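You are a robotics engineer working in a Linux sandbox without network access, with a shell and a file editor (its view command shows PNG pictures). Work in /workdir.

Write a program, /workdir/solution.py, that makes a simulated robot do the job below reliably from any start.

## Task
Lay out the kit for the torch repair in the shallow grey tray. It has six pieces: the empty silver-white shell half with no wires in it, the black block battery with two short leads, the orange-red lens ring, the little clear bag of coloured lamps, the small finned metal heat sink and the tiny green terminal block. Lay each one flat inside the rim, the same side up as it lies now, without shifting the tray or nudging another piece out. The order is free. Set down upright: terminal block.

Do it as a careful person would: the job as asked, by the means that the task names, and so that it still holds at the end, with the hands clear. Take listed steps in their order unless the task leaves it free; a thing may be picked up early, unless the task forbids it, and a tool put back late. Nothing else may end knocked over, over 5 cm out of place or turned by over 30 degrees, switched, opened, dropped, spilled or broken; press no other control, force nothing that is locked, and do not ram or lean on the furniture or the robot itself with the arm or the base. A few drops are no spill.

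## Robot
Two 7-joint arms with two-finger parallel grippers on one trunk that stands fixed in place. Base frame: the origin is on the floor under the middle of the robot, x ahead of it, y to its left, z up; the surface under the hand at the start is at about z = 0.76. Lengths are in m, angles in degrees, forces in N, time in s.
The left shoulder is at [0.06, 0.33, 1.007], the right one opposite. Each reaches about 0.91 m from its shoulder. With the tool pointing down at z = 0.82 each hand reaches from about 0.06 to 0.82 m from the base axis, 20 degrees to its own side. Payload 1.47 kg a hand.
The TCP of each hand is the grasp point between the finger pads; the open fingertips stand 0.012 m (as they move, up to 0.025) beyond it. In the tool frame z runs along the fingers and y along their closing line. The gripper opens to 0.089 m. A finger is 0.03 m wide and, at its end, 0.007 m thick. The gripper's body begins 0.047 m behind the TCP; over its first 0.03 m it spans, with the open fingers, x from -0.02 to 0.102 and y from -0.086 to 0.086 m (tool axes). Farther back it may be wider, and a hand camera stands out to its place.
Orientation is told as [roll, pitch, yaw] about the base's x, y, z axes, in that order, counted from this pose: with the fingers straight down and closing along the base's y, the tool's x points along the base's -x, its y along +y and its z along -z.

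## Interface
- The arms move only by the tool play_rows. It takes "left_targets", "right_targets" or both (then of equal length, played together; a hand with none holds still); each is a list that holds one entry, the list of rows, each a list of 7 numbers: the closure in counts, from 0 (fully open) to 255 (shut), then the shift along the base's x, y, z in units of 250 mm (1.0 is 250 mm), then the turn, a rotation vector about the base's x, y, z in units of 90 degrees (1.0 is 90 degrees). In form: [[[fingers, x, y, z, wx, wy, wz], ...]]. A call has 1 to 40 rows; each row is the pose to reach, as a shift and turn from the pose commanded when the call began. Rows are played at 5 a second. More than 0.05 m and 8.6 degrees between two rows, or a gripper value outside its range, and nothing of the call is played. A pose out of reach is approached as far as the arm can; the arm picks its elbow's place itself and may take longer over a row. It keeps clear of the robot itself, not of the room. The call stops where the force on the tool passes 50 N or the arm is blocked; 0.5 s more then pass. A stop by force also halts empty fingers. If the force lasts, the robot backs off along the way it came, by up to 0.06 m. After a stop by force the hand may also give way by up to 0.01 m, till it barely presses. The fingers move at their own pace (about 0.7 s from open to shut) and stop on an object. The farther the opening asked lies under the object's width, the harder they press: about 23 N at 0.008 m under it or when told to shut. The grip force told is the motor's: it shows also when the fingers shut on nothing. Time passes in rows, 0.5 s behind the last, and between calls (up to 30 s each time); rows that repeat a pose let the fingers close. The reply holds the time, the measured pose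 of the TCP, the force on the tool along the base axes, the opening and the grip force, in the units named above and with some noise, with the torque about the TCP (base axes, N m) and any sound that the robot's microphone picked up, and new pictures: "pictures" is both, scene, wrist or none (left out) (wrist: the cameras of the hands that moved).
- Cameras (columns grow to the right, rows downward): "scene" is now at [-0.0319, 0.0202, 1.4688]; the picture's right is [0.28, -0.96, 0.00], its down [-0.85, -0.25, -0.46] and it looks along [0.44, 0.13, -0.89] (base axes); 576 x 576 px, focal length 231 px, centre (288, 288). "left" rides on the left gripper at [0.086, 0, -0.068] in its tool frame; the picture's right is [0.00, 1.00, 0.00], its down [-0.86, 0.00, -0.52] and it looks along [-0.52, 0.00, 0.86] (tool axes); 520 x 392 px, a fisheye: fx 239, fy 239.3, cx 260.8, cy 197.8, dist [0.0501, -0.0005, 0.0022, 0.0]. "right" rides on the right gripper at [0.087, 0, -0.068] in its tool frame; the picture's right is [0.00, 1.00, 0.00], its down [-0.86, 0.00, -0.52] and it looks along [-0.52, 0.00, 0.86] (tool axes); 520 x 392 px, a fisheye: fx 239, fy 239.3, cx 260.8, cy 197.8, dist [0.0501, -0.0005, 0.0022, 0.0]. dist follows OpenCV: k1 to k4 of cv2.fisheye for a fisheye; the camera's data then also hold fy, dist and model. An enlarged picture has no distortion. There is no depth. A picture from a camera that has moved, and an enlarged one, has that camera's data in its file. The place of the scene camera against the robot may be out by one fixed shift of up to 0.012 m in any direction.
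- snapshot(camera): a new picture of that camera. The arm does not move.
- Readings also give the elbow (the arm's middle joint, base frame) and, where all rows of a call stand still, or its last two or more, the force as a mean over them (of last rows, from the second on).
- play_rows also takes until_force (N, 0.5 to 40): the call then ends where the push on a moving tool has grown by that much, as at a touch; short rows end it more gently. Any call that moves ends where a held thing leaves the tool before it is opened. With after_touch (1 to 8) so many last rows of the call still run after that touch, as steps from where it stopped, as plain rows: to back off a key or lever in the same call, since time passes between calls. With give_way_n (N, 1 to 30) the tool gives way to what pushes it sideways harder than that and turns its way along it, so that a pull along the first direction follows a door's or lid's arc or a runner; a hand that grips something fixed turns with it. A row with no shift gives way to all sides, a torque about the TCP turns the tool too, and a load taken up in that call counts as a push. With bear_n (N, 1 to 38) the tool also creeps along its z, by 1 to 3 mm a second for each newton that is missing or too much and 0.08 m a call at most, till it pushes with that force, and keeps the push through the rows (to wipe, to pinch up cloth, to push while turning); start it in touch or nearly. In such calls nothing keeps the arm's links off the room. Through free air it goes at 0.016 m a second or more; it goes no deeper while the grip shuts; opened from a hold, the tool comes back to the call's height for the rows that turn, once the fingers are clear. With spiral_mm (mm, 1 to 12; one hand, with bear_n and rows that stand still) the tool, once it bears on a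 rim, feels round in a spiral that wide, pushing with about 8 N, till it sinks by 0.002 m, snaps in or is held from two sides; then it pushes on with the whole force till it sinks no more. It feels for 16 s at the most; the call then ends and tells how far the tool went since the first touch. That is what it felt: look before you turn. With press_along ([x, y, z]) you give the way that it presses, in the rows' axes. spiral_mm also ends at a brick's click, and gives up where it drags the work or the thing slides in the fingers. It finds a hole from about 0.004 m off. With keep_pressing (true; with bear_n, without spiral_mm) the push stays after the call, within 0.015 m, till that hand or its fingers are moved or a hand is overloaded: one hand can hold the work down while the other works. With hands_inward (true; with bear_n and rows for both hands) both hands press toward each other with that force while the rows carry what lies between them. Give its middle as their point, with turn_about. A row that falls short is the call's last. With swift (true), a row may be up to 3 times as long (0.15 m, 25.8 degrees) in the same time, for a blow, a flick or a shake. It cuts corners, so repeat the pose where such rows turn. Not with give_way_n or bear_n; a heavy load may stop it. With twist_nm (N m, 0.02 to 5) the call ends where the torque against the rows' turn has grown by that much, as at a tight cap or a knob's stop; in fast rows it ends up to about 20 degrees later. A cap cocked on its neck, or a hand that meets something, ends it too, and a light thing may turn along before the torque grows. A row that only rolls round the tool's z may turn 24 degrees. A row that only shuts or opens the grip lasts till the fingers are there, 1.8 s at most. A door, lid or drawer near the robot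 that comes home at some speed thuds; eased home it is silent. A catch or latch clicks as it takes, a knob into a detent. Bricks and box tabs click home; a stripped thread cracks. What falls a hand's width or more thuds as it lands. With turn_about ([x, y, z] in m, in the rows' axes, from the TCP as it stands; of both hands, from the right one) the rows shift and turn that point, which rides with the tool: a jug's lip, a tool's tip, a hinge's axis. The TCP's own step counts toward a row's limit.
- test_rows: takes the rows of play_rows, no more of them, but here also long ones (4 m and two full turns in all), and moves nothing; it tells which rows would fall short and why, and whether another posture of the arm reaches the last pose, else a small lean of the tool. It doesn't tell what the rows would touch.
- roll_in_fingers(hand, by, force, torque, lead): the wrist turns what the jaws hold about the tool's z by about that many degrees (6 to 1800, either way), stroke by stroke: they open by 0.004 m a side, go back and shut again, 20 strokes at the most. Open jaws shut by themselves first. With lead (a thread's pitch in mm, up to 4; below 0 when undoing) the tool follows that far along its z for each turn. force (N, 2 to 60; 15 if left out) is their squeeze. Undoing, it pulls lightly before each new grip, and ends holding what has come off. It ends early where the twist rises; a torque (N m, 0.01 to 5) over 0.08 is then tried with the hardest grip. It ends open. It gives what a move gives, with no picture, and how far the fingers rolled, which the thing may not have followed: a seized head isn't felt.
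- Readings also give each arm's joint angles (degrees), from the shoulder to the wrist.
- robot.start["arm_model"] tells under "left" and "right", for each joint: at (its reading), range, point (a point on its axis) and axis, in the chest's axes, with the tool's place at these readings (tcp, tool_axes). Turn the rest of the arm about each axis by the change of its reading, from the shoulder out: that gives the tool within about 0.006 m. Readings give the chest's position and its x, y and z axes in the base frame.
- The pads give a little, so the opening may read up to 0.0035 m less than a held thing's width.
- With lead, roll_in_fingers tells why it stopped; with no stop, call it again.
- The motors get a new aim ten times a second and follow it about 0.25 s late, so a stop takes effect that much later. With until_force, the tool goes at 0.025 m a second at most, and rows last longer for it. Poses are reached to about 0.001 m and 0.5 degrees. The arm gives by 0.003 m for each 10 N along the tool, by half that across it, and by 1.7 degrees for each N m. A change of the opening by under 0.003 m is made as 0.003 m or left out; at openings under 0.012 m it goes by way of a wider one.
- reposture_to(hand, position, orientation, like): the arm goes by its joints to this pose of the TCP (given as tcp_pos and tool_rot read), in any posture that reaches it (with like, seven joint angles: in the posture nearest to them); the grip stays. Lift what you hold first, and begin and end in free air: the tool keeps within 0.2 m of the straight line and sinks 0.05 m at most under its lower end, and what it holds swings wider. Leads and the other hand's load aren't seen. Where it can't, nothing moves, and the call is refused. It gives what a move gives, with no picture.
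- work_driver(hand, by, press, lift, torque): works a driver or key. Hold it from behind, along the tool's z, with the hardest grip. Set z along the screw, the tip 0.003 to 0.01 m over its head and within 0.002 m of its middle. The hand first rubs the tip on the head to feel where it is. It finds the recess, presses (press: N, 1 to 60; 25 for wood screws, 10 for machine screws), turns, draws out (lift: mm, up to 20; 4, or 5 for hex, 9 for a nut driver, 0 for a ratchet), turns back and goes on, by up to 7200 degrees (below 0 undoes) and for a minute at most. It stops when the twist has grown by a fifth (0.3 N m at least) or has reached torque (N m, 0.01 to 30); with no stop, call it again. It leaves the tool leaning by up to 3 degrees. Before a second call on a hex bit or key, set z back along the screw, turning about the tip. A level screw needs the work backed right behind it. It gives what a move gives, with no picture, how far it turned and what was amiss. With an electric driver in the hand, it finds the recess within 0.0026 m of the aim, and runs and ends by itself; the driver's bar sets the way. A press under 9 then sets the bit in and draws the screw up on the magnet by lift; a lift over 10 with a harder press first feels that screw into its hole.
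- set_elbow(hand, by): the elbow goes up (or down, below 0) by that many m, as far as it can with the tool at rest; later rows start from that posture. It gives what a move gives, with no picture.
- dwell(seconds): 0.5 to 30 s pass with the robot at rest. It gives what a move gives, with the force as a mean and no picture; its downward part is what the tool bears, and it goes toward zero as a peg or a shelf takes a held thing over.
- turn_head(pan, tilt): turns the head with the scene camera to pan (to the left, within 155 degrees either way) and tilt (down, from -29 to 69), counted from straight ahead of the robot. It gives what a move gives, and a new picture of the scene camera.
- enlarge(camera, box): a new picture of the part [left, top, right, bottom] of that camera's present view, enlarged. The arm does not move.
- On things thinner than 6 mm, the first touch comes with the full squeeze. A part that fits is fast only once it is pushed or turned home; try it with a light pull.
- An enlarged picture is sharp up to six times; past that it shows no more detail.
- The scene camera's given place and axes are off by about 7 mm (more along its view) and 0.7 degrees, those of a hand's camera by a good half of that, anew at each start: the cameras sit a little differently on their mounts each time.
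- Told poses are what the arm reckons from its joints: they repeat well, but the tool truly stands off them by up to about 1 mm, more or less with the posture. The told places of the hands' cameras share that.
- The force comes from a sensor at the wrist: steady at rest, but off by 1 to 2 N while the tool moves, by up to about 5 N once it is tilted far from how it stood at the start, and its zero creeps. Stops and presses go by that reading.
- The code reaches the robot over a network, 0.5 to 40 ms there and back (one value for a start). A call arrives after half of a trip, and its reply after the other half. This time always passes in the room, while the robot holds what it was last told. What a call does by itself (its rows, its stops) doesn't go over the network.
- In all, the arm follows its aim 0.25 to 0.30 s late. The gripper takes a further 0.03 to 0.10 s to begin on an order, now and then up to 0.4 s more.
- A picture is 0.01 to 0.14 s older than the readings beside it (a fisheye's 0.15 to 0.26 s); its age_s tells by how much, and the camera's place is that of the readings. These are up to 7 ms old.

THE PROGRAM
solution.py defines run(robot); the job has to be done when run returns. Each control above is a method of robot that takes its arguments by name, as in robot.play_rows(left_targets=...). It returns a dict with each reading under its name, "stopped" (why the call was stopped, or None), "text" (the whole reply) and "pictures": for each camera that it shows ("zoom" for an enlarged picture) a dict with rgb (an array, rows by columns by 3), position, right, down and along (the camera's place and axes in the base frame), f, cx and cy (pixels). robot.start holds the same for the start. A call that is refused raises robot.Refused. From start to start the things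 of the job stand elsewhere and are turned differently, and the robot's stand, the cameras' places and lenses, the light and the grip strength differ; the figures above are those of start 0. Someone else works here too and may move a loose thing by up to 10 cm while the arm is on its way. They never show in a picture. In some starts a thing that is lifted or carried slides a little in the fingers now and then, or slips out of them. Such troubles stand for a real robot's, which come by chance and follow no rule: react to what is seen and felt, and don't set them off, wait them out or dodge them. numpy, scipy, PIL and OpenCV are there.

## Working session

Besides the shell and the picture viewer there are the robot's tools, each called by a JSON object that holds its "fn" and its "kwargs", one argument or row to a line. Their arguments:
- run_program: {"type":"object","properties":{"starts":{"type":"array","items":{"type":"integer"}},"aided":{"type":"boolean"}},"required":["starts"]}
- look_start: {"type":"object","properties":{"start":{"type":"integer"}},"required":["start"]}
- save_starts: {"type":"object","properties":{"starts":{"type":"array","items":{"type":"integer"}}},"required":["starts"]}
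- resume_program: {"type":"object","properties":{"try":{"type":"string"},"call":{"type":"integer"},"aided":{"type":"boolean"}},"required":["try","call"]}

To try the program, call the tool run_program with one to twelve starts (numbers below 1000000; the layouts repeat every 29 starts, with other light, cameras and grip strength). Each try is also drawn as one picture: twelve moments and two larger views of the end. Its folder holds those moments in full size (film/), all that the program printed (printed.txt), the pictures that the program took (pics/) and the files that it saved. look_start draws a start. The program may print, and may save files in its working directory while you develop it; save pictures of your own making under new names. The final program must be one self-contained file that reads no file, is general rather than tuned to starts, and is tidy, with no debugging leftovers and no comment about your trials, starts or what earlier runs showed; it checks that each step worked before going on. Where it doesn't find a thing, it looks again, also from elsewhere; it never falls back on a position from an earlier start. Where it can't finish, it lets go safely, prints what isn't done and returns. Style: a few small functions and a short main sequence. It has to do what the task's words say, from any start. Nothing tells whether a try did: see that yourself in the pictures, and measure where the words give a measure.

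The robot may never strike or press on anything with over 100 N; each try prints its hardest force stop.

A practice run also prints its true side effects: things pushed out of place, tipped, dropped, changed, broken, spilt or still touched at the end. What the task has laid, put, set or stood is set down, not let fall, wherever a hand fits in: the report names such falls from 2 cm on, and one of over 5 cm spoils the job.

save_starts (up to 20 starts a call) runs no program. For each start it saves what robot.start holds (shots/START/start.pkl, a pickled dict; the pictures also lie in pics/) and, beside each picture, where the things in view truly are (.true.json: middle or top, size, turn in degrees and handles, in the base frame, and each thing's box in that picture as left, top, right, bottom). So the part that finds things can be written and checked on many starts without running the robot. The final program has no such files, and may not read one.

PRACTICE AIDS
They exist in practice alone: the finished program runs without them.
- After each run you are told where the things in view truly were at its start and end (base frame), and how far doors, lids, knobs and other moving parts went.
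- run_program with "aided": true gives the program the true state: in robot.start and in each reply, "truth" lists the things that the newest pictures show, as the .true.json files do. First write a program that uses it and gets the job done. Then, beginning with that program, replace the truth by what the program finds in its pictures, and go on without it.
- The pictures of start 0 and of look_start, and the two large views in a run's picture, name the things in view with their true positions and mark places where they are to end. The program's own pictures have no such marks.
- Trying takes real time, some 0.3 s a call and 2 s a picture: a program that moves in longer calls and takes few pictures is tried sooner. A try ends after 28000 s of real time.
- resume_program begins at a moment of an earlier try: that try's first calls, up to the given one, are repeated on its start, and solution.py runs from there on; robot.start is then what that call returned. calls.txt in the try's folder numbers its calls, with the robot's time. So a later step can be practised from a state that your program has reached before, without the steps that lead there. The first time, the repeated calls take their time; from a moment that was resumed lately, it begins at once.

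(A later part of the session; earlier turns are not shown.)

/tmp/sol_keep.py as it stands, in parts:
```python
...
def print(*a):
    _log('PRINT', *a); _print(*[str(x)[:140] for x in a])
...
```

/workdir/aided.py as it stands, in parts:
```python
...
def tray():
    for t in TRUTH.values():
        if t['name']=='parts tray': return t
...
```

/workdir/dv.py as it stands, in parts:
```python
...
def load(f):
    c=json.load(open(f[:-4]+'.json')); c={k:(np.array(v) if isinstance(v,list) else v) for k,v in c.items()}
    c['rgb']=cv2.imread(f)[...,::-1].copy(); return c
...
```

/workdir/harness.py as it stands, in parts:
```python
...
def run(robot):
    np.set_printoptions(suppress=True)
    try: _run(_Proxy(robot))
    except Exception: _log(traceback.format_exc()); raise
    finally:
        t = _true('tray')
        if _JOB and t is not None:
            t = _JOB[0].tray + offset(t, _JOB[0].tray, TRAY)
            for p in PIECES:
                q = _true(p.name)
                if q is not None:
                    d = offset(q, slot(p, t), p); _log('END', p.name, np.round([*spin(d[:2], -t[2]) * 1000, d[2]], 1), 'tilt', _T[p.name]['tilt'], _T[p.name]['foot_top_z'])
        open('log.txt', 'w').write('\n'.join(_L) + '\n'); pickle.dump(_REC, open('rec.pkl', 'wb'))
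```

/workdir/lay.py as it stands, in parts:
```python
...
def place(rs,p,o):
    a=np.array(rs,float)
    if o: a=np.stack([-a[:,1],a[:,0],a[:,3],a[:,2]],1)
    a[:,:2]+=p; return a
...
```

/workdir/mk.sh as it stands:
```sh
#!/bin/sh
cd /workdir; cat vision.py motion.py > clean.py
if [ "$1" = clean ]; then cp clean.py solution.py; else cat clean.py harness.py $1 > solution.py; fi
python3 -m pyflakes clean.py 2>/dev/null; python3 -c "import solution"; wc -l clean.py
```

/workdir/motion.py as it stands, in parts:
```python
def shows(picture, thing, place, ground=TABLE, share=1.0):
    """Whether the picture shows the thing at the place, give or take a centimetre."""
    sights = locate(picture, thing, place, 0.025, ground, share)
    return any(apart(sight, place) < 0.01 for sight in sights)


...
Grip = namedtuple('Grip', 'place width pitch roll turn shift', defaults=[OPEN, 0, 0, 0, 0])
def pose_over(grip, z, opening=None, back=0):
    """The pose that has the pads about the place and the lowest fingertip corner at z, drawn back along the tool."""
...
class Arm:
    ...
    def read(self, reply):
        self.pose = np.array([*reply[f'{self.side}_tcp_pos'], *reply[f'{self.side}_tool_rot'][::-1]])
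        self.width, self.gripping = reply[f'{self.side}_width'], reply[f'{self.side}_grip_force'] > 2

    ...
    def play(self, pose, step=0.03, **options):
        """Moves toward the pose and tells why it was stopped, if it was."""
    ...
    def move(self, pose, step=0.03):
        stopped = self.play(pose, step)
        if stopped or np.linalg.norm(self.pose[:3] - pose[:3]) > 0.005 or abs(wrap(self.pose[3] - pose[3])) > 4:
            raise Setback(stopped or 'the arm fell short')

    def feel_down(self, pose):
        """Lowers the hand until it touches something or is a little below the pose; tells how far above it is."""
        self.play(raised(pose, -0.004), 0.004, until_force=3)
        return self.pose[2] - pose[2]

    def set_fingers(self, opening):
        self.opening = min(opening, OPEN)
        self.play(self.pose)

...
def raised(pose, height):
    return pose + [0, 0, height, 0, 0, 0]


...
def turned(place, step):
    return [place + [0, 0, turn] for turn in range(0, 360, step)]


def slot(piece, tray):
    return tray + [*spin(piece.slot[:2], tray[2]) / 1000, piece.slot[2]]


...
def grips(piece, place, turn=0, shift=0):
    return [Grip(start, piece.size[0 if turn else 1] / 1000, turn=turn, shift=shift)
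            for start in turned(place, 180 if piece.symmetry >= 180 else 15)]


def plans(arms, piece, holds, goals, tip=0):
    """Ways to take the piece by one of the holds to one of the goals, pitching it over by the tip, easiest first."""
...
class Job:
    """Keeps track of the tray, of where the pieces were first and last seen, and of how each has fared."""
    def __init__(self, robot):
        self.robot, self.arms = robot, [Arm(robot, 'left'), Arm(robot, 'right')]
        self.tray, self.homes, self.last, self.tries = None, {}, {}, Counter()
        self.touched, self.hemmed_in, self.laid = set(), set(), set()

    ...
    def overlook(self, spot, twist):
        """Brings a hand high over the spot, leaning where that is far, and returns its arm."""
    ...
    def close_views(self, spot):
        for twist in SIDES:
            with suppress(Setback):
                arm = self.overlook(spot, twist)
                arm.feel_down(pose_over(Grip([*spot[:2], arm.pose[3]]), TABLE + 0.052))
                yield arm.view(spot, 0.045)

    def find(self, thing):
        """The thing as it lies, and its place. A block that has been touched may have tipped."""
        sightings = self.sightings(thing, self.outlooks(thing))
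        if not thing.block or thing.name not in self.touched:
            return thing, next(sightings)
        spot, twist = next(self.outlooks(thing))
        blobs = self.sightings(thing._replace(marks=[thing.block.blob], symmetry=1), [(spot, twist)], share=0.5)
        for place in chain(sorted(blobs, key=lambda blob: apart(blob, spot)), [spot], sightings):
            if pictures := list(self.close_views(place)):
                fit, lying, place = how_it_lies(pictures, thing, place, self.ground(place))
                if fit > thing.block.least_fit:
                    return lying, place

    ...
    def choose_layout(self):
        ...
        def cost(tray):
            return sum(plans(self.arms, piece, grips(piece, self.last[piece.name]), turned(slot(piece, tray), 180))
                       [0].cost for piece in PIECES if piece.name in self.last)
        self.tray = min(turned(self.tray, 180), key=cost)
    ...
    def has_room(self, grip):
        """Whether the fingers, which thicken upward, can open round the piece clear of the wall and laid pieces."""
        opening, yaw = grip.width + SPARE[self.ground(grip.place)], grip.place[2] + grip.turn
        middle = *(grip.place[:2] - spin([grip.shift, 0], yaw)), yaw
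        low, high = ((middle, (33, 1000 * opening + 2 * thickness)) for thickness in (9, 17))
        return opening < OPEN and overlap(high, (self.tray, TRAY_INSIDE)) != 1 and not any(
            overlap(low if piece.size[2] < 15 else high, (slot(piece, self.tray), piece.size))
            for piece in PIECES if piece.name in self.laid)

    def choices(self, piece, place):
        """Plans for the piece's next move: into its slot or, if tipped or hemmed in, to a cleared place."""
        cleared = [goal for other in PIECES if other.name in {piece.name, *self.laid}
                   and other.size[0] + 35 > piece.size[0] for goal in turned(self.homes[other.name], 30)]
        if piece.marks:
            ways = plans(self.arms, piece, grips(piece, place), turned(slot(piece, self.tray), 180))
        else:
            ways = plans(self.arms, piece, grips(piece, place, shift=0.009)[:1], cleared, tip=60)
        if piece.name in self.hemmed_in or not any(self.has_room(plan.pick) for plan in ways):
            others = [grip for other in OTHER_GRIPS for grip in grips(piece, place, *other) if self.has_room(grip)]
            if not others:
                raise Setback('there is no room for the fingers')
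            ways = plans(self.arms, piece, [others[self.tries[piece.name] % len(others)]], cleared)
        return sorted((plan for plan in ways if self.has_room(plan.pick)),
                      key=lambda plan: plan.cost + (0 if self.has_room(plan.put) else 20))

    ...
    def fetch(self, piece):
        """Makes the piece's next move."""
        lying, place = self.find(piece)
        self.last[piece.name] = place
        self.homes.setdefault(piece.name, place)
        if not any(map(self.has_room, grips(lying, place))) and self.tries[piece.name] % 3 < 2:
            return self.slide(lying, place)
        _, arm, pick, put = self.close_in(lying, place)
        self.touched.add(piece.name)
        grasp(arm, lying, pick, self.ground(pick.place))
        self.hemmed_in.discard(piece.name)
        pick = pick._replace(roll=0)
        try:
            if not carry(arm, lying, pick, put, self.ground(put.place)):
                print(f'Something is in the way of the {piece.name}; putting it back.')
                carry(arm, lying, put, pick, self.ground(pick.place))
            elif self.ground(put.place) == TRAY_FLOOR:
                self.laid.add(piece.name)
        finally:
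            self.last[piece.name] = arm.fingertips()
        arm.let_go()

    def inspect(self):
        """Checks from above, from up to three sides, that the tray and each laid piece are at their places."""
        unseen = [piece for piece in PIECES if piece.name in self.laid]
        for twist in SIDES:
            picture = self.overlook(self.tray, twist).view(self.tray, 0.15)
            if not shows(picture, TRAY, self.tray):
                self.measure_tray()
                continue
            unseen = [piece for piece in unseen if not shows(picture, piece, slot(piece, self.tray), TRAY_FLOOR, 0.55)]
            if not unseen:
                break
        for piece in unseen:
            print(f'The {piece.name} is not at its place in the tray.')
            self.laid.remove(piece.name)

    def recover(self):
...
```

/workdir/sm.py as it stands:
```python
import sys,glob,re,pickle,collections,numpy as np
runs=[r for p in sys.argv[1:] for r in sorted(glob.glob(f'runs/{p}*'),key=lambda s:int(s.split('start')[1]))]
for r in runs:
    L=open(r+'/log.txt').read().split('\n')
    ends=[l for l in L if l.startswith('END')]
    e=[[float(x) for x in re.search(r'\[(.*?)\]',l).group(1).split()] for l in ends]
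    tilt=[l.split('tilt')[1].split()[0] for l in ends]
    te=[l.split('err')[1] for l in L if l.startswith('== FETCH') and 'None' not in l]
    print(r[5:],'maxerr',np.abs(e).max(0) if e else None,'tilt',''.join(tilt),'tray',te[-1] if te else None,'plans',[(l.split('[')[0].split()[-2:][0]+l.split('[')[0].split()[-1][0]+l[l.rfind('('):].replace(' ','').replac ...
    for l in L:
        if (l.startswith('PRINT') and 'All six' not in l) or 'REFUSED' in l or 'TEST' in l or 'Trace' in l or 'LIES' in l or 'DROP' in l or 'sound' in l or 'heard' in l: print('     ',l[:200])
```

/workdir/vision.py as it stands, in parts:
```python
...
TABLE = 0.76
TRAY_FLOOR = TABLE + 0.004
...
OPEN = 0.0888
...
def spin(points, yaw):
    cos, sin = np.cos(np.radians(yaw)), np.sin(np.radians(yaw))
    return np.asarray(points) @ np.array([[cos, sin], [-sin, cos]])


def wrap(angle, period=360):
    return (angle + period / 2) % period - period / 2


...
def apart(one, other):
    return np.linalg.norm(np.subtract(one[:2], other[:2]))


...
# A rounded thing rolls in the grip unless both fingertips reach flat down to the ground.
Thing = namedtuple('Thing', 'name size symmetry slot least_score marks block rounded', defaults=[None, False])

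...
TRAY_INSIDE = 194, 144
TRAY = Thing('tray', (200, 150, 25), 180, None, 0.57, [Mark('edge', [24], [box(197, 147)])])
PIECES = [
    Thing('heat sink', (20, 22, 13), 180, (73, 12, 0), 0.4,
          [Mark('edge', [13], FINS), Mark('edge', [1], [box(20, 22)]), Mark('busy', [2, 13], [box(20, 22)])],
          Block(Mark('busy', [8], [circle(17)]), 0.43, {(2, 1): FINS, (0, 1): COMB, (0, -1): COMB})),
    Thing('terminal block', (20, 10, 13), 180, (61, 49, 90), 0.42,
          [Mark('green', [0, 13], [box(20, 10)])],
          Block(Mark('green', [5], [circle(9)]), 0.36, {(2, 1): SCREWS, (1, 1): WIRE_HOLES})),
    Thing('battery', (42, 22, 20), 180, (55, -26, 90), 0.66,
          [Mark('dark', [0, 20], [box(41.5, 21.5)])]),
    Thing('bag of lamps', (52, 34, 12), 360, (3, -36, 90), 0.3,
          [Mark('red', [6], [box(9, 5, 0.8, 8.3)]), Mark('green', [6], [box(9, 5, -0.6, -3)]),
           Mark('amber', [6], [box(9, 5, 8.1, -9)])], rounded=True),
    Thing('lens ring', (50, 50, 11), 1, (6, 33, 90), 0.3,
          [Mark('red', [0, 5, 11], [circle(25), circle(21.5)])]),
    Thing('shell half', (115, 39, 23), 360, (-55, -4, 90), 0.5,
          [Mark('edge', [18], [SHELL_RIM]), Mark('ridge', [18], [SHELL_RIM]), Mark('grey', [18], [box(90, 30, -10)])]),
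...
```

```bash
cd /workdir && grep -n -B7 -A5 "50 N\|passed\|limit" runs/026_start31/log.txt | cut -c1-250 | head -40; grep -n -B14 -A3 "PRINT The heat" runs/026_start50/log.txt | cut -c1-200
```

```text
22-31 play r 5  [0.3256, -0.3941, 0.8196] [-0.2, 0.3, -130.0] 0.0887 0.0 [0.4, 0.1, -0.1] [14, -26, -32, 166, -22, 39, -48] 50.1 
23-   LOC pic19 heat sink 0.02 need 0.28 [('0.53', [-0.8, -1.0, 2.1]), ('0.38', [-0.7, -8.5, 4.0]), ('0.34', [-2.3, 7.3, 11.7])] 0.2s
24-35 play r 1  [0.3258, -0.3942, 0.8199] [-0.1, 0.4, -130.0] 0.0355 0.0 [0.3, -0.1, 0.0] [14, -26, -32, 166, -22, 39, -48] 52.5 
25-36 play r 4 F [0.3263, -0.3954, 0.8061] [0.2, 0.0, -130.0] 0.0355 0.1 [0.3, -0.1, -0.2] [14, -23, -33, 167, -22, 34, -48] 53.8 
26-   LOC pic21 heat sink 0.008 need 0.28 [('0.52', [-0.8, -1.0, 2.1])] 0.1s
27-40 play r 7 F [0.3263, -0.3954, 0.7853] [-0.1, -0.3, -130.0] 0.0355 0.1 [0.2, -0.1, 0.6] [16, -17, -35, 168, -21, 28, -49] 57.0 stopped in row 7 (right hand): the force on the tool changed by as much as was asked; the 
28-41 play r 1  [0.3257, -0.3942, 0.7862] [0.3, 0.0, -129.9] 0.0355 0.0 [0.4, 0.0, -0.1] [15, -18, -34, 168, -22, 28, -49] 57.8 
29:42 play r 1  [0.3256, -0.3954, 0.7865] [0.3, 0.0, -129.9] 0.0219 21.4 [0.3, 0.1, 0.2] [15, -18, -34, 168, -22, 28, -49] 58.6 stopped in row 1 (right hand): the force on the tool passed its limit at 50 N (the reading
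30-43 play r 4  [0.3262, -0.395, 0.8258] [0.3, 0.0, -129.9] 0.0219 23.7 [0.1, 0.2, -0.2] [13, -28, -31, 166, -22, 40, -48] 60.0 
31-44 play r 22  [0.2918, 0.0236, 0.8246] [-0.2, 0.0, -172.8] 0.0219 23.5 [0.4, 0.0, -0.2] [47, 5, 10, 138, -1, 38, 50] 64.9 
32-45 play r 10 F [0.2926, 0.0229, 0.7908] [-0.2, 0.1, -172.8] 0.0219 23.0 [0.3, 0.2, -0.1] [47, 10, 9, 139, -3, 32, 51] 67.6 stopped in row 10 (right hand): the force on the tool changed by as much as was asked; the
33-46 play r 1  [0.2926, 0.0229, 0.7906] [-0.2, 0.1, -172.8] 0.0292 0.1 [0.5, 0.0, 0.1] [47, 10, 9, 139, -3, 32, 51] 68.6 
34-47 play r 4  [0.2918, 0.0228, 0.8306] [-0.2, 0.0, -172.8] 0.0292 0.0 [0.0, 0.0, -0.3] [47, 4, 10, 138, -1, 38, 50] 69.9 
56-77 play r 1  [0.297, 0.0051, 0.789] [0.0, -0.1, -93.4] 0.0171 0.1 [0.3, -0.1, -0.2] [33, 8, 22, 141, -6, 31, -27] 100.1 
57-78 play r 4  [0.2969, 0.0051, 0.8294] [0.0, -0.1, -93.4] 0.0171 0.1 [0.2, 0.0, -0.1] [32, 2, 23, 140, -1, 38, -31] 101.5 
58-79 play r 4  [0.2968, 0.0052, 0.9406] [0.1, 0.0, -93.4] 0.0171 0.0 [0.1, -0.2, -0.4] [32, -10, 22, 132, 4, 58, -35] 102.9 
59-80 play r 1  [0.2972, 0.0053, 0.94] [0.1, 0.0, -93.4] 0.0888 0.1 [0.0, -0.1, -0.2] [32, -10, 22, 132, 4, 58, -35] 104.3 
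60-81 repo r 0  [0.3611, 0.0513, 0.9521] [-0.2, -0.2, -128.5] 0.0888 0.0 [0.0, -0.1, -0.2] [50, 4, 2, 115, 0, 62, 0] 105.7 
61-   LOC pic33 tray 0.025 need 0.57 [('0.85', [2.0, -3.2, 0.5])] 0.2s
62-   LOC pic33 heat sink 0.025 need 0.22 [('0.10', [73.7, 33.4, -87.4]), ('0.10', [73.6, 13.6, 88.7]), ('0.10', [57.0, 30.8, 9.7])] 0.2s
63-   LOC pic33 terminal block 0.025 need 0.23 [('0.82', [0.9, 0.4, 3.0]), ('0.41', [-5.3, 0.9, 3.0]), ('0.40', [5.9, 0.9, 3.0])] 0.0s
64-85 repo r 0  [0.3602, 0.0516, 0.9522] [-0.2, 0.0, -8.3] 0.0888 0.1 [0.2, -0.2, 0.0] [44, 4, 8, 115, -1, 62, -119] 110.4 
65-   LOC pic35 tray 0.025 need 0.57 [('0.82', [1.2, 1.4, 0.5])] 0.2s
66-   LOC pic35 heat sink 0.025 need 0.22 [('0.15', [83.8, -8.9, 88.7]), ('0.13', [91.3, 40.0, 77.2]), ('0.12', [90.4, 25.6, 77.2])] 0.2s
67-89 repo r 0  [0.3605, 0.0513, 0.9522] [0.2, -0.2, 112.0] 0.0888 0.0 [0.1, -0.2, -0.1] [47, 4, 4, 115, 0, 61, 120] 117.3 
68-   LOC pic37 tray 0.025 need 0.57 [('0.80', [-0.8, -2.3, 0.5])] 0.2s
69-   LOC pic37 heat sink 0.025 need 0.22 [('0.12', [88.6, 19.7, 86.8]), ('0.12', [88.1, 3.3, 88.7]), ('0.11', [90.0, -16.8, -87.4])] 0.2s
70:PRINT The heat sink is not at its place in the tray.
71-== FETCH heat sink tray [  0.3606   0.0515 176.662 ] err [ 0.6  0.5 -0.3]
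72-93 repo r 0  [0.2875, 0.0442, 0.9522] [0.0, -0.1, -1.3] 0.0888 0.0 [0.2, 0.1, -0.1] [60, -5, -1, 125, 0, 60, -120] 124.3 
73-   LOC pic39 heat sink 0.115 need 0.20 [('0.68', [0.1, 0.5, 0.0]), ('0.39', [56.1, 48.2, -0.3]), ('0.30', [90.9, 70.7, -0.2])] 0.0s
```

```bash
cd /workdir && ls runs/026_start31; sed -n 40,45p runs/026_start31/calls.txt | cut -c1-600; grep -l "passed its limit" runs/*/log.txt; python3 - <<'EOF'
import pickle
R=pickle.load(open('runs/026_start50/rec.pkl','rb'))
for e in R[7:22]:
    t=e['truth'].get('heat sink'); print(e['pic'],e['name'],e['reach'],t['centre'],t['yaw'])
EOF
sed -n 30,58p runs/026_start50/log.txt | cut -c1-150
```

```text
calls.txt
film
film.png
log.txt
pics
printed.txt
rec.pkl
solution.py
40 57.0 s play_rows
41 57.8 s play_rows
42 58.6 s play_rows
43 60.0 s play_rows
44 64.9 s play_rows
45 67.6 s play_rows
runs/026_start31/log.txt
13 tray 0.115 [0.409, -0.311, 0.766] 26.0
15 tray 0.02 [0.409, -0.311, 0.766] 26.0
17 tray 0.02 [0.409, -0.311, 0.766] 26.0
19 heat sink 0.115 [0.409, -0.311, 0.766] 26.0
21 heat sink 0.02 [0.409, -0.311, 0.766] 26.0
23 heat sink 0.008 [0.409, -0.311, 0.766] 26.0
25 tray 0.025 [0.287, 0.044, 0.77] 87.0
25 heat sink 0.025 [0.287, 0.044, 0.77] 87.0
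27 terminal block 0.115 [0.287, 0.044, 0.77] 87.0
29 terminal block 0.02 [0.287, 0.044, 0.77] 87.0
31 terminal block 0.008 [0.287, 0.044, 0.77] 87.0
33 tray 0.025 [0.353, 0.051, 0.77] 88.0
33 heat sink 0.025 [0.353, 0.051, 0.77] 88.0
33 terminal block 0.025 [0.353, 0.051, 0.77] 88.0
35 tray 0.025 [0.353, 0.051, 0.77] 88.0
45 play r 4  [0.4097, -0.3111, 0.8254] [0.2, -0.1, 115.7] 0.0221 27.5 [-0.1, -0.1, -0.5] [-14, -8, 17, 152, 4, 36, 64] 61.7 
46 play r 18  [0.2875, 0.0439, 0.8255] [-0.1, 0.0, 176.2] 0.0221 26.9 [0.5, -0.3, -0.3] [17, 9, 42, 134, -10, 39, 70] 65.9 
47 play r 11 F [0.2874, 0.0441, 0.7896] [-0.1, 0.1, 176.7] 0.0221 27.7 [-0.3, -0.4, 0.6] [20, 15, 38, 135, -17, 34, 74] 68.8 stopped in row 11 (right 
48 play r 1  [0.2874, 0.0441, 0.7895] [-0.1, 0.1, 176.7] 0.0288 0.0 [-0.1, 0.1, -0.3] [20, 15, 38, 135, -17, 34, 74] 69.8 
49 play r 4  [0.2867, 0.0437, 0.8299] [-0.1, 0.1, 176.7] 0.0288 0.1 [0.0, 0.0, -0.3] [17, 8, 42, 134, -9, 40, 68] 71.2 
50 play r 4  [0.2875, 0.0441, 0.9406] [-0.2, 0.1, 176.7] 0.0288 0.0 [0.2, -0.3, 0.1] [16, -6, 42, 126, 5, 58, 58] 72.6 
51 play r 1  [0.2873, 0.0438, 0.9397] [-0.1, 0.1, 176.7] 0.0885 0.1 [-0.1, -0.3, 0.0] [16, -6, 42, 127, 5, 58, 58] 73.8 
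52 repo r 0  [0.3608, 0.0518, 0.9519] [-0.3, -0.1, -128.1] 0.0885 0.0 [0.0, -0.2, 0.1] [50, 4, 2, 115, 0, 61, 0] 75.7 
   LOC pic25 tray 0.025 need 0.57 [('0.84', [1.4, -3.0, 0.5])] 0.2s
   LOC pic25 heat sink 0.025 need 0.22 [('0.42', [2.2, 0.7, 3.0]), ('0.24', [-1.1, -12.6, -3.6]), ('0.17', [10.5, 9.0, 85.9])] 0.2s
== FETCH terminal block tray [  0.3606   0.0515 176.662 ] err [ 0.6  0.5 -0.3]
56 repo r 0  [0.3527, -0.0654, 0.9518] [0.0, 0.0, -137.9] 0.0885 0.1 [-0.1, -0.1, 0.0] [33, -13, 8, 134, 2, 60, -2] 78.5 
   LOC pic27 terminal block 0.115 need 0.42 [('0.73', [-0.6, 1.4, 2.0]), ('0.37', [-6.3, 1.4, 2.0]), ('0.35', [5.0, 1.4, 2.0])] 0.1s
60 repo r 0  [0.3624, -0.0684, 0.9523] [0.0, -0.2, 179.9] 0.0885 0.1 [-0.3, 0.0, 0.0] [28, -12, 12, 132, 3, 60, 38] 81.4 
   PLAN terminal block 31 right [  0.362  -0.069 180.   ] [  0.297   0.006 266.662] (0, 0)
62 play r 5  [0.3625, -0.0685, 0.8194] [0.1, 0.1, -179.9] 0.0885 0.0 [-0.2, 0.2, 0.2] [28, 2, 13, 143, -1, 36, 42] 83.0 
   LOC pic29 terminal block 0.02 need 0.29 [('0.83', [0.8, 1.4, 2.0]), ('0.44', [5.8, 1.4, 2.0]), ('0.39', [-5.5, 1.4, 2.0])] 0.0s
66 play r 1  [0.3625, -0.0688, 0.8199] [0.1, 0.2, -179.9] 0.0235 0.1 [0.1, 0.0, 0.0] [28, 2, 13, 143, -1, 36, 42] 85.5 
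67 play r 4 F [0.3636, -0.0689, 0.8064] [0.1, 0.1, -179.9] 0.0235 0.1 [0.1, -0.2, 0.2] [27, 4, 13, 143, -2, 34, 42] 86.9 
   LOC pic31 terminal block 0.008 need 0.29 [('0.82', [1.4, 1.4, 2.0]), ('0.26', [-2.5, 3.7, -58.0]), ('0.22', [-2.3, -1.9, 7.0])] 0.0s
71 play r 7 F [0.3637, -0.0685, 0.7851] [0.1, 0.1, -179.9] 0.0235 0.1 [0.1, -0.2, 0.9] [28, 7, 13, 143, -4, 30, 43] 90.1 stopped in row 7 (right hand)
72 play r 1  [0.3636, -0.0686, 0.7852] [-0.4, 0.1, -179.9] 0.0235 0.0 [0.3, 0.0, 0.6] [27, 7, 13, 144, -3, 29, 43] 90.9 
73 play r 1  [0.3639, -0.0687, 0.7854] [-0.4, -0.1, 179.9] 0.0101 22.5 [0.1, 0.1, 0.2] [27, 7, 13, 143, -3, 30, 42] 91.9 
74 play r 4  [0.3637, -0.0682, 0.8258] [0.1, 0.0, 179.9] 0.0101 22.4 [-0.1, -0.1, 0.0] [27, 1, 14, 142, 0, 37, 41] 93.3 
75 play r 12  [0.2968, 0.0067, 0.8248] [0.1, -0.2, -93.4] 0.0101 22.4 [-0.1, 0.0, 0.0] [32, 3, 22, 140, -2, 37, -30] 96.3 
76 play r 10 F [0.2969, 0.0063, 0.7893] [0.0, -0.1, -93.4] 0.0101 22.2 [0.2, -0.1, 0.8] [33, 9, 22, 141, -6, 31, -27] 99.1 stopped in row 10 (right ha
77 play r 1  [0.297, 0.0051, 0.789] [0.0, -0.1, -93.4] 0.0171 0.1 [0.3, -0.1, -0.2] [33, 8, 22, 141, -6, 31, -27] 100.1 
78 play r 4  [0.2969, 0.0051, 0.8294] [0.0, -0.1, -93.4] 0.0171 0.1 [0.2, 0.0, -0.1] [32, 2, 23, 140, -1, 38, -31] 101.5 
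79 play r 4  [0.2968, 0.0052, 0.9406] [0.1, 0.0, -93.4] 0.0171 0.0 [0.1, -0.2, -0.4] [32, -10, 22, 132, 4, 58, -35] 102.9 
```

```bash
cd /workdir && cp solution.py sol_tmp.py && cat > solution.py <<'EOF'
def run(robot):
    print(robot.start['text'][:900])
EOF
```

```text
(no output)
```

{"fn": "resume_program", "kwargs": {
  "try": "026_start31",
  "call": 42,
  "aided": true
}}

```text
start 31: the program ran to its end; ended at 59 s after 0 calls; force stops 1, the hardest at 50 N; side effects: used heat sink is still touched; picture: runs/027_start31/film.png
truly, at the start (base frame, m): lens ring middle [0.73, -0.013, 0.765], turned -90.0 degrees; parts tray top [0.363, 0.044, 0.764], turned 7.0 degrees; upper torch shell middle [0.374, 0.442, 0.771], turned -165.0 degrees; torch battery middle [0.322, -0.154, 0.77], turned -146.0 degrees; small parts bag middle [0.413, -0.353, 0.766], turned 105.0 degrees; used heat sink middle [0.326, -0.394, 0.766], turned -42.0 degrees; terminal block middle [0.283, -0.39, 0.766], turned 159.0 degrees; parts tray middle [0.363, 0.044, 0.772], turned 7.0 degrees; block battery middle [0.505, -0.329, 0.768], turned 82.0 degrees; phone middle [0.601, 0.186, 0.764], turned -78.0 degrees; volume knob middle [0.558, 0.264, 0.771], turned to 70.0 degrees (shut 0.0, open 270.0); bass knob middle [0.554, 0.283, 0.771], turned to -0.0 degrees (shut -135.0, open 135.0); red clip jaw middle [0.63, 0.071, 0.767], turned to -0.0 degrees (shut 0.0, open 14.0); torch reflector middle [0.611, -0.007, 0.777], turned -58.0 degrees; treble knob middle [0.549, 0.302, 0.771], turned to 50.0 degrees (shut -135.0, open 135.0); stylus middle [0.52, -0.151, 0.764], turned 75.0 degrees
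truly, at the end (base frame, m): lens ring middle [0.73, -0.013, 0.765], turned -90.0 degrees; parts tray top [0.363, 0.044, 0.764], turned 7.0 degrees; upper torch shell middle [0.374, 0.442, 0.771], turned -165.0 degrees; torch battery middle [0.322, -0.154, 0.77], turned -146.0 degrees; small parts bag middle [0.413, -0.353, 0.766], turned 105.0 degrees; used heat sink middle [0.326, -0.394, 0.767], turned -39.0 degrees; terminal block middle [0.283, -0.39, 0.766], turned 159.0 degrees; glass fuse middle [0.506, -0.41, 0.763], turned -75.0 degrees; block battery middle [0.505, -0.329, 0.768], turned 82.0 degrees; red probe middle [0.562, -0.366, 0.765], turned 90.0 degrees; red probe lead middle [0.557, -0.548, 0.766]; black probe middle [0.612, -0.366, 0.766], turned 90.0 degrees; stylus middle [0.52, -0.151, 0.764], turned 75.0 degrees; circuit board middle [0.605, -0.245, 0.767], turned -84.0 degrees; black probe lead middle [0.643, -0.466, 0.766]; black probe plug middle [0.661, -0.525, 0.797], turned -90.0 degrees
truly, parts that move: volume knob turns from 0 (shut) to 270 (open) degrees: 70 at the start, 70 to 70 on the way, 70 at the end; bass knob turns from -135 (shut) to 135 (open) degrees: -0 at the start, -0 to -0 on the way, -0 at the end; red clip jaw turns from 0 (shut) to 14 (open) degrees: -0 at the start, -0 to -0 on the way, -0 at the end; treble knob turns from -135 (shut) to 135 (open) degrees: 50 at the start, 50 to 50 on the way, 50 at the end; pocket torch switch slides from 0 (shut) to 6 (open) mm: -0 at the start, -0 to -0 on the way, -0 at the end; cell tester sliding contact slides from 0 (shut) to 12 (open) mm: 0 at the start, 0 to 0 on the way, 0 at the end
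time_s: 58.6
left_tcp_pos: [0.3013, 0.5973, 1.0503]
left_tool_rot: [-0.1, -0.3, 149.9]
left_contact_force: [-0.2, 0.1, -0.3]
left_mean force: [-0.12, -0.05, -0.27]
left_torque: [0.0, -0.02, -0.01]
left_width: 0.0887
left_grip_force: 0.1
left_joint angles: [-45.3, -23.2, -2.0, 126.0, -1.1, 77.2, -77.0]
left_elbow: [0.0109, 0.283, 1.2968]
right_tcp_pos: [0.3256, -0.3955, 0.7866]
right_tool_rot: [0.3, 0.0, -129.9]
right_contact_force: [0.3, 0.1, 0.2]
right_mean force: [-0.52, 0.24, 2.26]
right_torque: [-0.03, 0.05, 0.01]
right_width: 0.0219
right_grip_force: 22.1
right_joint angles: [15.2, -17.8, -34.4, 167.9, -21.5, 28.4, -48.9]
right_elbow: [0.021, -0.371, 1.2989]
right joints allow a turn about the tool's z of: [270.0, -160.0]
chest position: [0.0001, 0.0001, 1.0071]
chest axes: [[1.0, 0.0, 0.0], [0.0, 1.0, 0.0], [0.0, 0.0, 1.0]]
head pan, tilt: [0.1, 58.1]
stops so far: 1, the hardest a
```

```bash
cd /workdir && mv sol_tmp.py solution.py
```

```text
(no output)
```

```bash
cd /workdir && python3 - <<'EOF'
import re
m=open('motion.py').read(); v=open('vision.py').read(); h=open('harness.py').read()
def rep(s,a,b):
    assert s.count(a)==1,(s.count(a),a); return s.replace(a,b)
v=rep(v,"'name size symmetry slot least_score","'name size symmetry slots least_score")
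v=rep(v,"180, None, 0.57","180, [], 0.57")
v=rep(v,"(73, 12, 0), 0.4","[(73, 12, 0), (62, 22, 90)], 0.4")
for s in ("(61, 49, 90)","(55, -26, 90)","(3, -36, 90)","(6, 33, 90)","(-55, -4, 90)"): v=rep(v,s,'['+s+']')
m=rep(m,"""def slot(piece, tray):
    return tray + [*spin(piece.slot[:2], tray[2]) / 1000, piece.slot[2]]
""","""def slots(piece, tray):
    return [tray + [*spin([x, y], tray[2]) / 1000, yaw] for x, y, yaw in piece.slots]
""")
m=rep(m,"""        self.tray, self.homes, self.last, self.tries = None, {}, {}, Counter()
        self.touched, self.hemmed_in, self.laid = set(), set(), set()""","""        self.tray, self.homes, self.last, self.laid = None, {}, {}, {}
        self.tries, self.touched, self.hemmed_in = Counter(), set(), set()""")
m=rep(m,"""            if pictures := list(self.close_views(place)):
""","""            taken = any(apart(place, other) < 0.015 for other in self.laid.values())
            if not taken and (pictures := list(self.close_views(place))):
""")
m=rep(m,"""            return sum(plans(self.arms, piece, grips(piece, self.last[piece.name]), turned(slot(piece, tray), 180))
                       [0].cost for piece in PIECES if piece.name in self.last)""","""            ways = (plans(self.arms, piece, grips(piece, self.last[piece.name]), turned(slots(piece, tray)[0], 180))
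                    for piece in PIECES if piece.name in self.last)
            return sum(easiest.cost for easiest, *_ in ways)""")
m=rep(m,"(slot(piece, self.tray), piece.size))","(self.laid[piece.name], piece.size))")
m=rep(m,"""            ways = plans(self.arms, piece, grips(piece, place), turned(slot(piece, self.tray), 180))
""","""            slot = max(slots(piece, self.tray), key=lambda slot: self.has_room(grips(piece, slot)[0]))
            ways = plans(self.arms, piece, grips(piece, place), turned(slot, 180))
""")
m=rep(m,"                self.laid.add(piece.name)\n","                self.laid[piece.name] = put.place\n")
m=rep(m,"shows(picture, piece, slot(piece, self.tray), TRAY_FLOOR, 0.55)","shows(picture, piece, self.laid[piece.name], TRAY_FLOOR, 0.55)")
m=rep(m,"            self.laid.remove(piece.name)\n","            del self.laid[piece.name]\n")
h=rep(h,"slot(p, t)","slots(p, t)[0]")
open('motion.py','w').write(m); open('vision.py','w').write(v); open('harness.py','w').write(h)
EOF
grep -n "slot" motion.py; awk 'length>120' vision.py motion.py
cat > x5.py <<'EOF'

# ---- experiment: after a given piece is laid, shift an earlier one (as the other worker might)
_MOVES = {0: ('battery', 'heat sink', (0, 25, 0)), 1: ('shell half', 'lens ring', None)}
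_inspect, _DONE = Job.inspect, []
def _i(self):
    after, name, to = _MOVES[int(self.tray[0] > .38)]
    if after in self.laid and not _DONE:
        _DONE.append(1)
        piece = next(p for p in PIECES if p.name == name); place = self.laid[name]
        arm = self.overlook(place, 180); yaw = arm.pose[3] + wrap(self.tray[2] - arm.pose[3], 180)
        if to:
            arm.set_fingers(0); g = Grip([*place[:2], yaw], 0); arm.move(pose_over(g, TABLE + .048)); arm.feel_down(pose_over(g, TABLE + .017))
            arm.play(raised(arm.pose, -.001)); arm.play(arm.pose + [*(spin([-20, 14], self.tray[2]) / 1000), 0, 0, 0, 0], .003, bear_n=2)
            arm.play(arm.pose + [*(spin([-45, 0], self.tray[2]) / 1000), 0, 0, 0, 0], .003, bear_n=2)
            arm.move(raised(arm.pose, .04)); arm.set_fingers(OPEN)
        else:
            g = Grip([*(place[:2] + spin([.023, 0], self.tray[2])), yaw + 90], .004)
            arm.set_fingers(.02); arm.move(pose_over(g, TABLE + .048)); arm.feel_down(pose_over(g, TABLE + .009)); arm.set_fingers(0)
            arm.move(raised(arm.pose, .04)); arm.move(arm.pose + [*spin([0, .095], self.tray[2]), 0, 0, 0, 0]); arm.feel_down(raised(arm.pose, -.044)); arm.set_fingers(.02); arm.move(raised(arm.pose, .04))
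    _inspect(self)
Job.inspect = _i
TRIES = 6
EOF
./mk.sh x5.py
```

```text
224:def slots(piece, tray):
225:    return [tray + [*spin([x, y], tray[2]) / 1000, yaw] for x, y, yaw in piece.slots]
359:            ways = (plans(self.arms, piece, grips(piece, self.last[piece.name]), turned(slots(piece, tray)[0], 180))
377:        """Plans for the piece's next move: into its slot or, if tipped or hemmed in, to a cleared place."""
381:            slot = max(slots(piece, self.tray), key=lambda slot: self.has_room(grips(piece, slot)[0]))
382:            ways = plans(self.arms, piece, grips(piece, place), turned(slot, 180))
755 clean.py
```

{"fn": "run_program", "kwargs": {
  "starts": [27,42],
  "aided": true
}}

```text
start 27: the program ran to its end; ended at 395 s after 291 calls; force stops 0; side effects: none; picture: runs/028_start27/film.png
truly, at the start (base frame, m): lens ring middle [0.73, 0.037, 0.765], turned -90.0 degrees; parts tray top [0.327, 0.024, 0.764], turned -180.0 degrees; upper torch shell middle [0.261, 0.267, 0.771], turned -153.0 degrees; torch battery middle [0.44, -0.149, 0.77], turned 59.0 degrees; small parts bag middle [0.442, -0.344, 0.766], turned 12.0 degrees; used heat sink middle [0.237, -0.249, 0.766], turned -128.0 degrees; terminal block middle [0.454, -0.289, 0.766], turned 82.0 degrees; block battery middle [0.505, -0.279, 0.768], turned 82.0 degrees; phone middle [0.601, 0.236, 0.764], turned -78.0 degrees; red probe middle [0.562, -0.316, 0.765], turned 90.0 degrees; volume knob middle [0.558, 0.314, 0.771], turned to 70.0 degrees (shut 0.0, open 270.0); circuit board middle [0.605, -0.195, 0.767], turned -84.0 degrees; glass fuse middle [0.506, -0.36, 0.763], turned -75.0 degrees; red clip jaw middle [0.63, 0.121,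 0.767], turned to -0.0 degrees (shut 0.0, open 14.0); bass knob middle [0.554, 0.333, 0.771], turned to -0.0 degrees (shut -135.0, open 135.0); stylus middle [0.52, -0.101, 0.764], turned 75.0 degrees
truly, at the end (base frame, m): lens ring middle [0.322, -0.01, 0.769], turned -136.0 degrees; parts tray top [0.328, 0.024, 0.764], turned -180.0 degrees; upper torch shell middle [0.38, 0.029, 0.775], turned 89.0 degrees; torch battery middle [0.264, 0.056, 0.774], turned 90.0 degrees; small parts bag middle [0.325, 0.062, 0.77], turned 0.0 degrees; used heat sink middle [0.266, 0.001, 0.77], turned 0.0 degrees; terminal block middle [0.268, -0.025, 0.77], turned 90.0 degrees; torch tail cap middle [0.57, 0.52, 0.844], turned -90.0 degrees; pocket torch switch middle [0.555, 0.52, 0.802], slid to -0.0 (shut 0.0, open 0.006); pocket torch middle [0.57, 0.52, 0.798], turned -90.0 degrees; red probe lead middle [0.557, -0.498, 0.766]; cell tester sliding contact middle [0.59, 0.695, 0.79], slid to 0.0 (shut 0.0, open 0.012); cell tester middle [0.61, 0.655, 0.776], turned -90.0 degrees; rechargeable cell middle [0.555, 0.792, 0.771], turned -91.0 degrees; glass fuse middle [0.506, -0.36, 0.763], turned -75.0 degrees; screw jar lid middle [0.66, -0.82, 0.979], turned -90.0 degrees
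truly, parts that move: volume knob turns from 0 (shut) to 270 (open) degrees: 70 at the start, 70 to 70 on the way, 70 at the end; red clip jaw turns from 0 (shut) to 14 (open) degrees: -0 at the start, -0 to -0 on the way, -0 at the end; bass knob turns from -135 (shut) to 135 (open) degrees: -0 at the start, -0 to -0 on the way, -0 at the end; pocket torch switch slides from 0 (shut) to 6 (open) mm: -0 at the start, -0 to -0 on the way, -0 at the end; cell tester sliding contact slides from 0 (shut) to 12 (open) mm: 0 at the start, 0 to 0 on the way, 0 at the end; multimeter dial turns from -60 (shut) to 60 (open) degrees: -60 at the start, -60 to -60 on the way, -60 at the end; torch slide switch slides from 0 (shut) to 4 (open) mm: 0 at the start, 0 to 0 on the way, 0 at the end; treble knob turns from -135 (shut) to 135 (open) degrees: 50 at the start, 50 to 50 on the way, 50 at the end
The heat sink is not at its place in the tray.
All six pieces lie in the tray.

start 42: the program ran to its end; ended at 345 s after 277 calls; force stops 0; side effects: none; picture: runs/028_start42/film.png
truly, at the start (base frame, m): lens ring middle [0.73, 0.037, 0.765], turned -90.0 degrees; parts tray top [0.403, 0.084, 0.764], turned -6.0 degrees; upper torch shell middle [0.287, 0.442, 0.771], turned 11.0 degrees; torch battery middle [0.368, -0.162, 0.77], turned -63.0 degrees; small parts bag middle [0.4, -0.321, 0.766], turned -76.0 degrees; used heat sink middle [0.346, -0.051, 0.766], turned 167.0 degrees; terminal block middle [0.228, -0.224, 0.766], turned 117.0 degrees; parts tray middle [0.403, 0.084, 0.772], turned -6.0 degrees; phone middle [0.601, 0.236, 0.764], turned -78.0 degrees; volume knob middle [0.558, 0.314, 0.771], turned to 70.0 degrees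 (shut 0.0, open 270.0); bass knob middle [0.554, 0.333, 0.771], turned to -0.0 degrees (shut -135.0, open 135.0); red clip jaw middle [0.63, 0.121, 0.767], turned to -0.0 degrees (shut 0.0, open 14.0); treble knob middle [0.549, 0.352, 0.771], turned to 50.0 degrees (shut -135.0, open 135.0); torch reflector middle [0.611, 0.043, 0.777], turned -58.0 degrees; amplifier middle [0.607, 0.345, 0.77], turned 102.0 degrees; yellow lamp wire middle [0.645, 0.053, 0.779]
truly, at the end (base frame, m): lens ring middle [0.394, 0.052, 0.769], turned -122.0 degrees; parts tray top [0.404, 0.084, 0.764], turned -6.0 degrees; upper torch shell middle [0.462, 0.082, 0.775], turned -93.0 degrees; torch battery middle [0.359, 0.104, 0.774], turned -95.0 degrees; small parts bag middle [0.403, 0.12, 0.77], turned -5.0 degrees; used heat sink middle [0.33, 0.078, 0.77], turned -95.0 degrees; terminal block middle [0.338, 0.041, 0.77], turned 85.0 degrees; torch tail cap middle [0.57, 0.52, 0.844], turned -90.0 degrees; pocket torch switch middle [0.555, 0.52, 0.802], slid to -0.0 (shut 0.0, open 0.006); pocket torch middle [0.57, 0.52, 0.798], turned -90.0 degrees; red probe lead middle [0.557, -0.498, 0.766]; cell tester sliding contact middle [0.59, 0.695, 0.79], slid to 0.0 (shut 0.0, open 0.012); sponge middle [0.37, 0.9, 0.776]; cell tester middle [0.61, 0.655, 0.776], turned -90.0 degrees; rechargeable cell middle [0.555, 0.792, 0.771], turned -91.0 degrees; glass fuse middle [0.506, -0.36, 0.763], turned -75.0 degrees
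truly, parts that move: volume knob turns from 0 (shut) to 270 (open) degrees: 70 at the start, 70 to 70 on the way, 70 at the end; bass knob turns from -135 (shut) to 135 (open) degrees: -0 at the start, -0 to -0 on the way, -0 at the end; red clip jaw turns from 0 (shut) to 14 (open) degrees: -0 at the start, -0 to -0 on the way, -0 at the end; treble knob turns from -135 (shut) to 135 (open) degrees: 50 at the start, 50 to 50 on the way, 50 at the end; pocket torch switch slides from 0 (shut) to 6 (open) mm: -0 at the start, -0 to -0 on the way, -0 at the end; cell tester sliding contact slides from 0 (shut) to 12 (open) mm: 0 at the start, 0 to 0 on the way, 0 at the end; torch slide switch slides from 0 (shut) to 4 (open) mm: 0 at the start, 0 to 0 on the way, 0 at the end; small black clip jaw turns from 0 (shut) to 14 (open) degrees: -0 at the start, -0 to -0 on the way, -0 at the end
Setback with the heat sink: the heat sink is not where it was expected
The lens ring is not at its place in the tray.
All six pieces lie in the tray.
```

```bash
cd /workdir && python3 sm.py 028 | cut -c1-230; grep -h END runs/028*/log.txt
```

```text
028_start27 maxerr [11. 11. 90.] tilt 000000 tray  [-0.8 -0.6  0. ] plans ['42r(-10,6)', '35r', '34r', '30r', '42r', '53l(20,0)', '39l(-10,0)']
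      PRINT The heat sink is not at its place in the tray.
         LIES pic53 heat sink 3 fit 0.37 [20 22 13] up truth 0 [0.764, 0.777] spot off [-86. -39.] err [-96. -26.] yaw 90.0 -90.0
         LIES pic59 heat sink 3 fit 0.96 [20 22 13] up truth 0 [0.764, 0.777] spot off [1. 1.] err [-1.  1.] yaw 0.0 -90.0
028_start42 maxerr [1.8 3.  3. ] tilt 000000 tray  [-0.8  0.   1.1] plans ['34l', '34l', '47r(15,-6)', '37r', '41r', '53l(20,0)', '36l', '31l']
      PRINT Setback with the heat sink: the heat sink is not where it was expected
      PRINT The lens ring is not at its place in the tray.
END heat sink [-11.  11. -90.] tilt 0 [0.764, 0.777]
END terminal block [-1.  0.  0.] tilt 0 [0.764, 0.777]
END battery [-0.5  2.   0. ] tilt 0 [0.764, 0.784]
END bag of lamps [ 0. -2.  0.] tilt 0 [0.764, 0.776]
END lens ring [-0.  1.  0.] tilt 0 [0.764, 0.775]
END shell half [ 1.1 -1.  -1. ] tilt 0 [0.764, 0.787]
END heat sink [-0.   1.7  1. ] tilt 0 [0.764, 0.777]
END terminal block [0.1 0.7 1. ] tilt 0 [0.764, 0.777]
END battery [1.5 3.  1. ] tilt 0 [0.764, 0.784]
END bag of lamps [1.8 0.3 1. ] tilt 0 [0.764, 0.776]
END lens ring [ 0.6 -0.1  0. ] tilt 0 [0.764, 0.775]
END shell half [-0.9  0.   3. ] tilt 0 [0.764, 0.787]
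```

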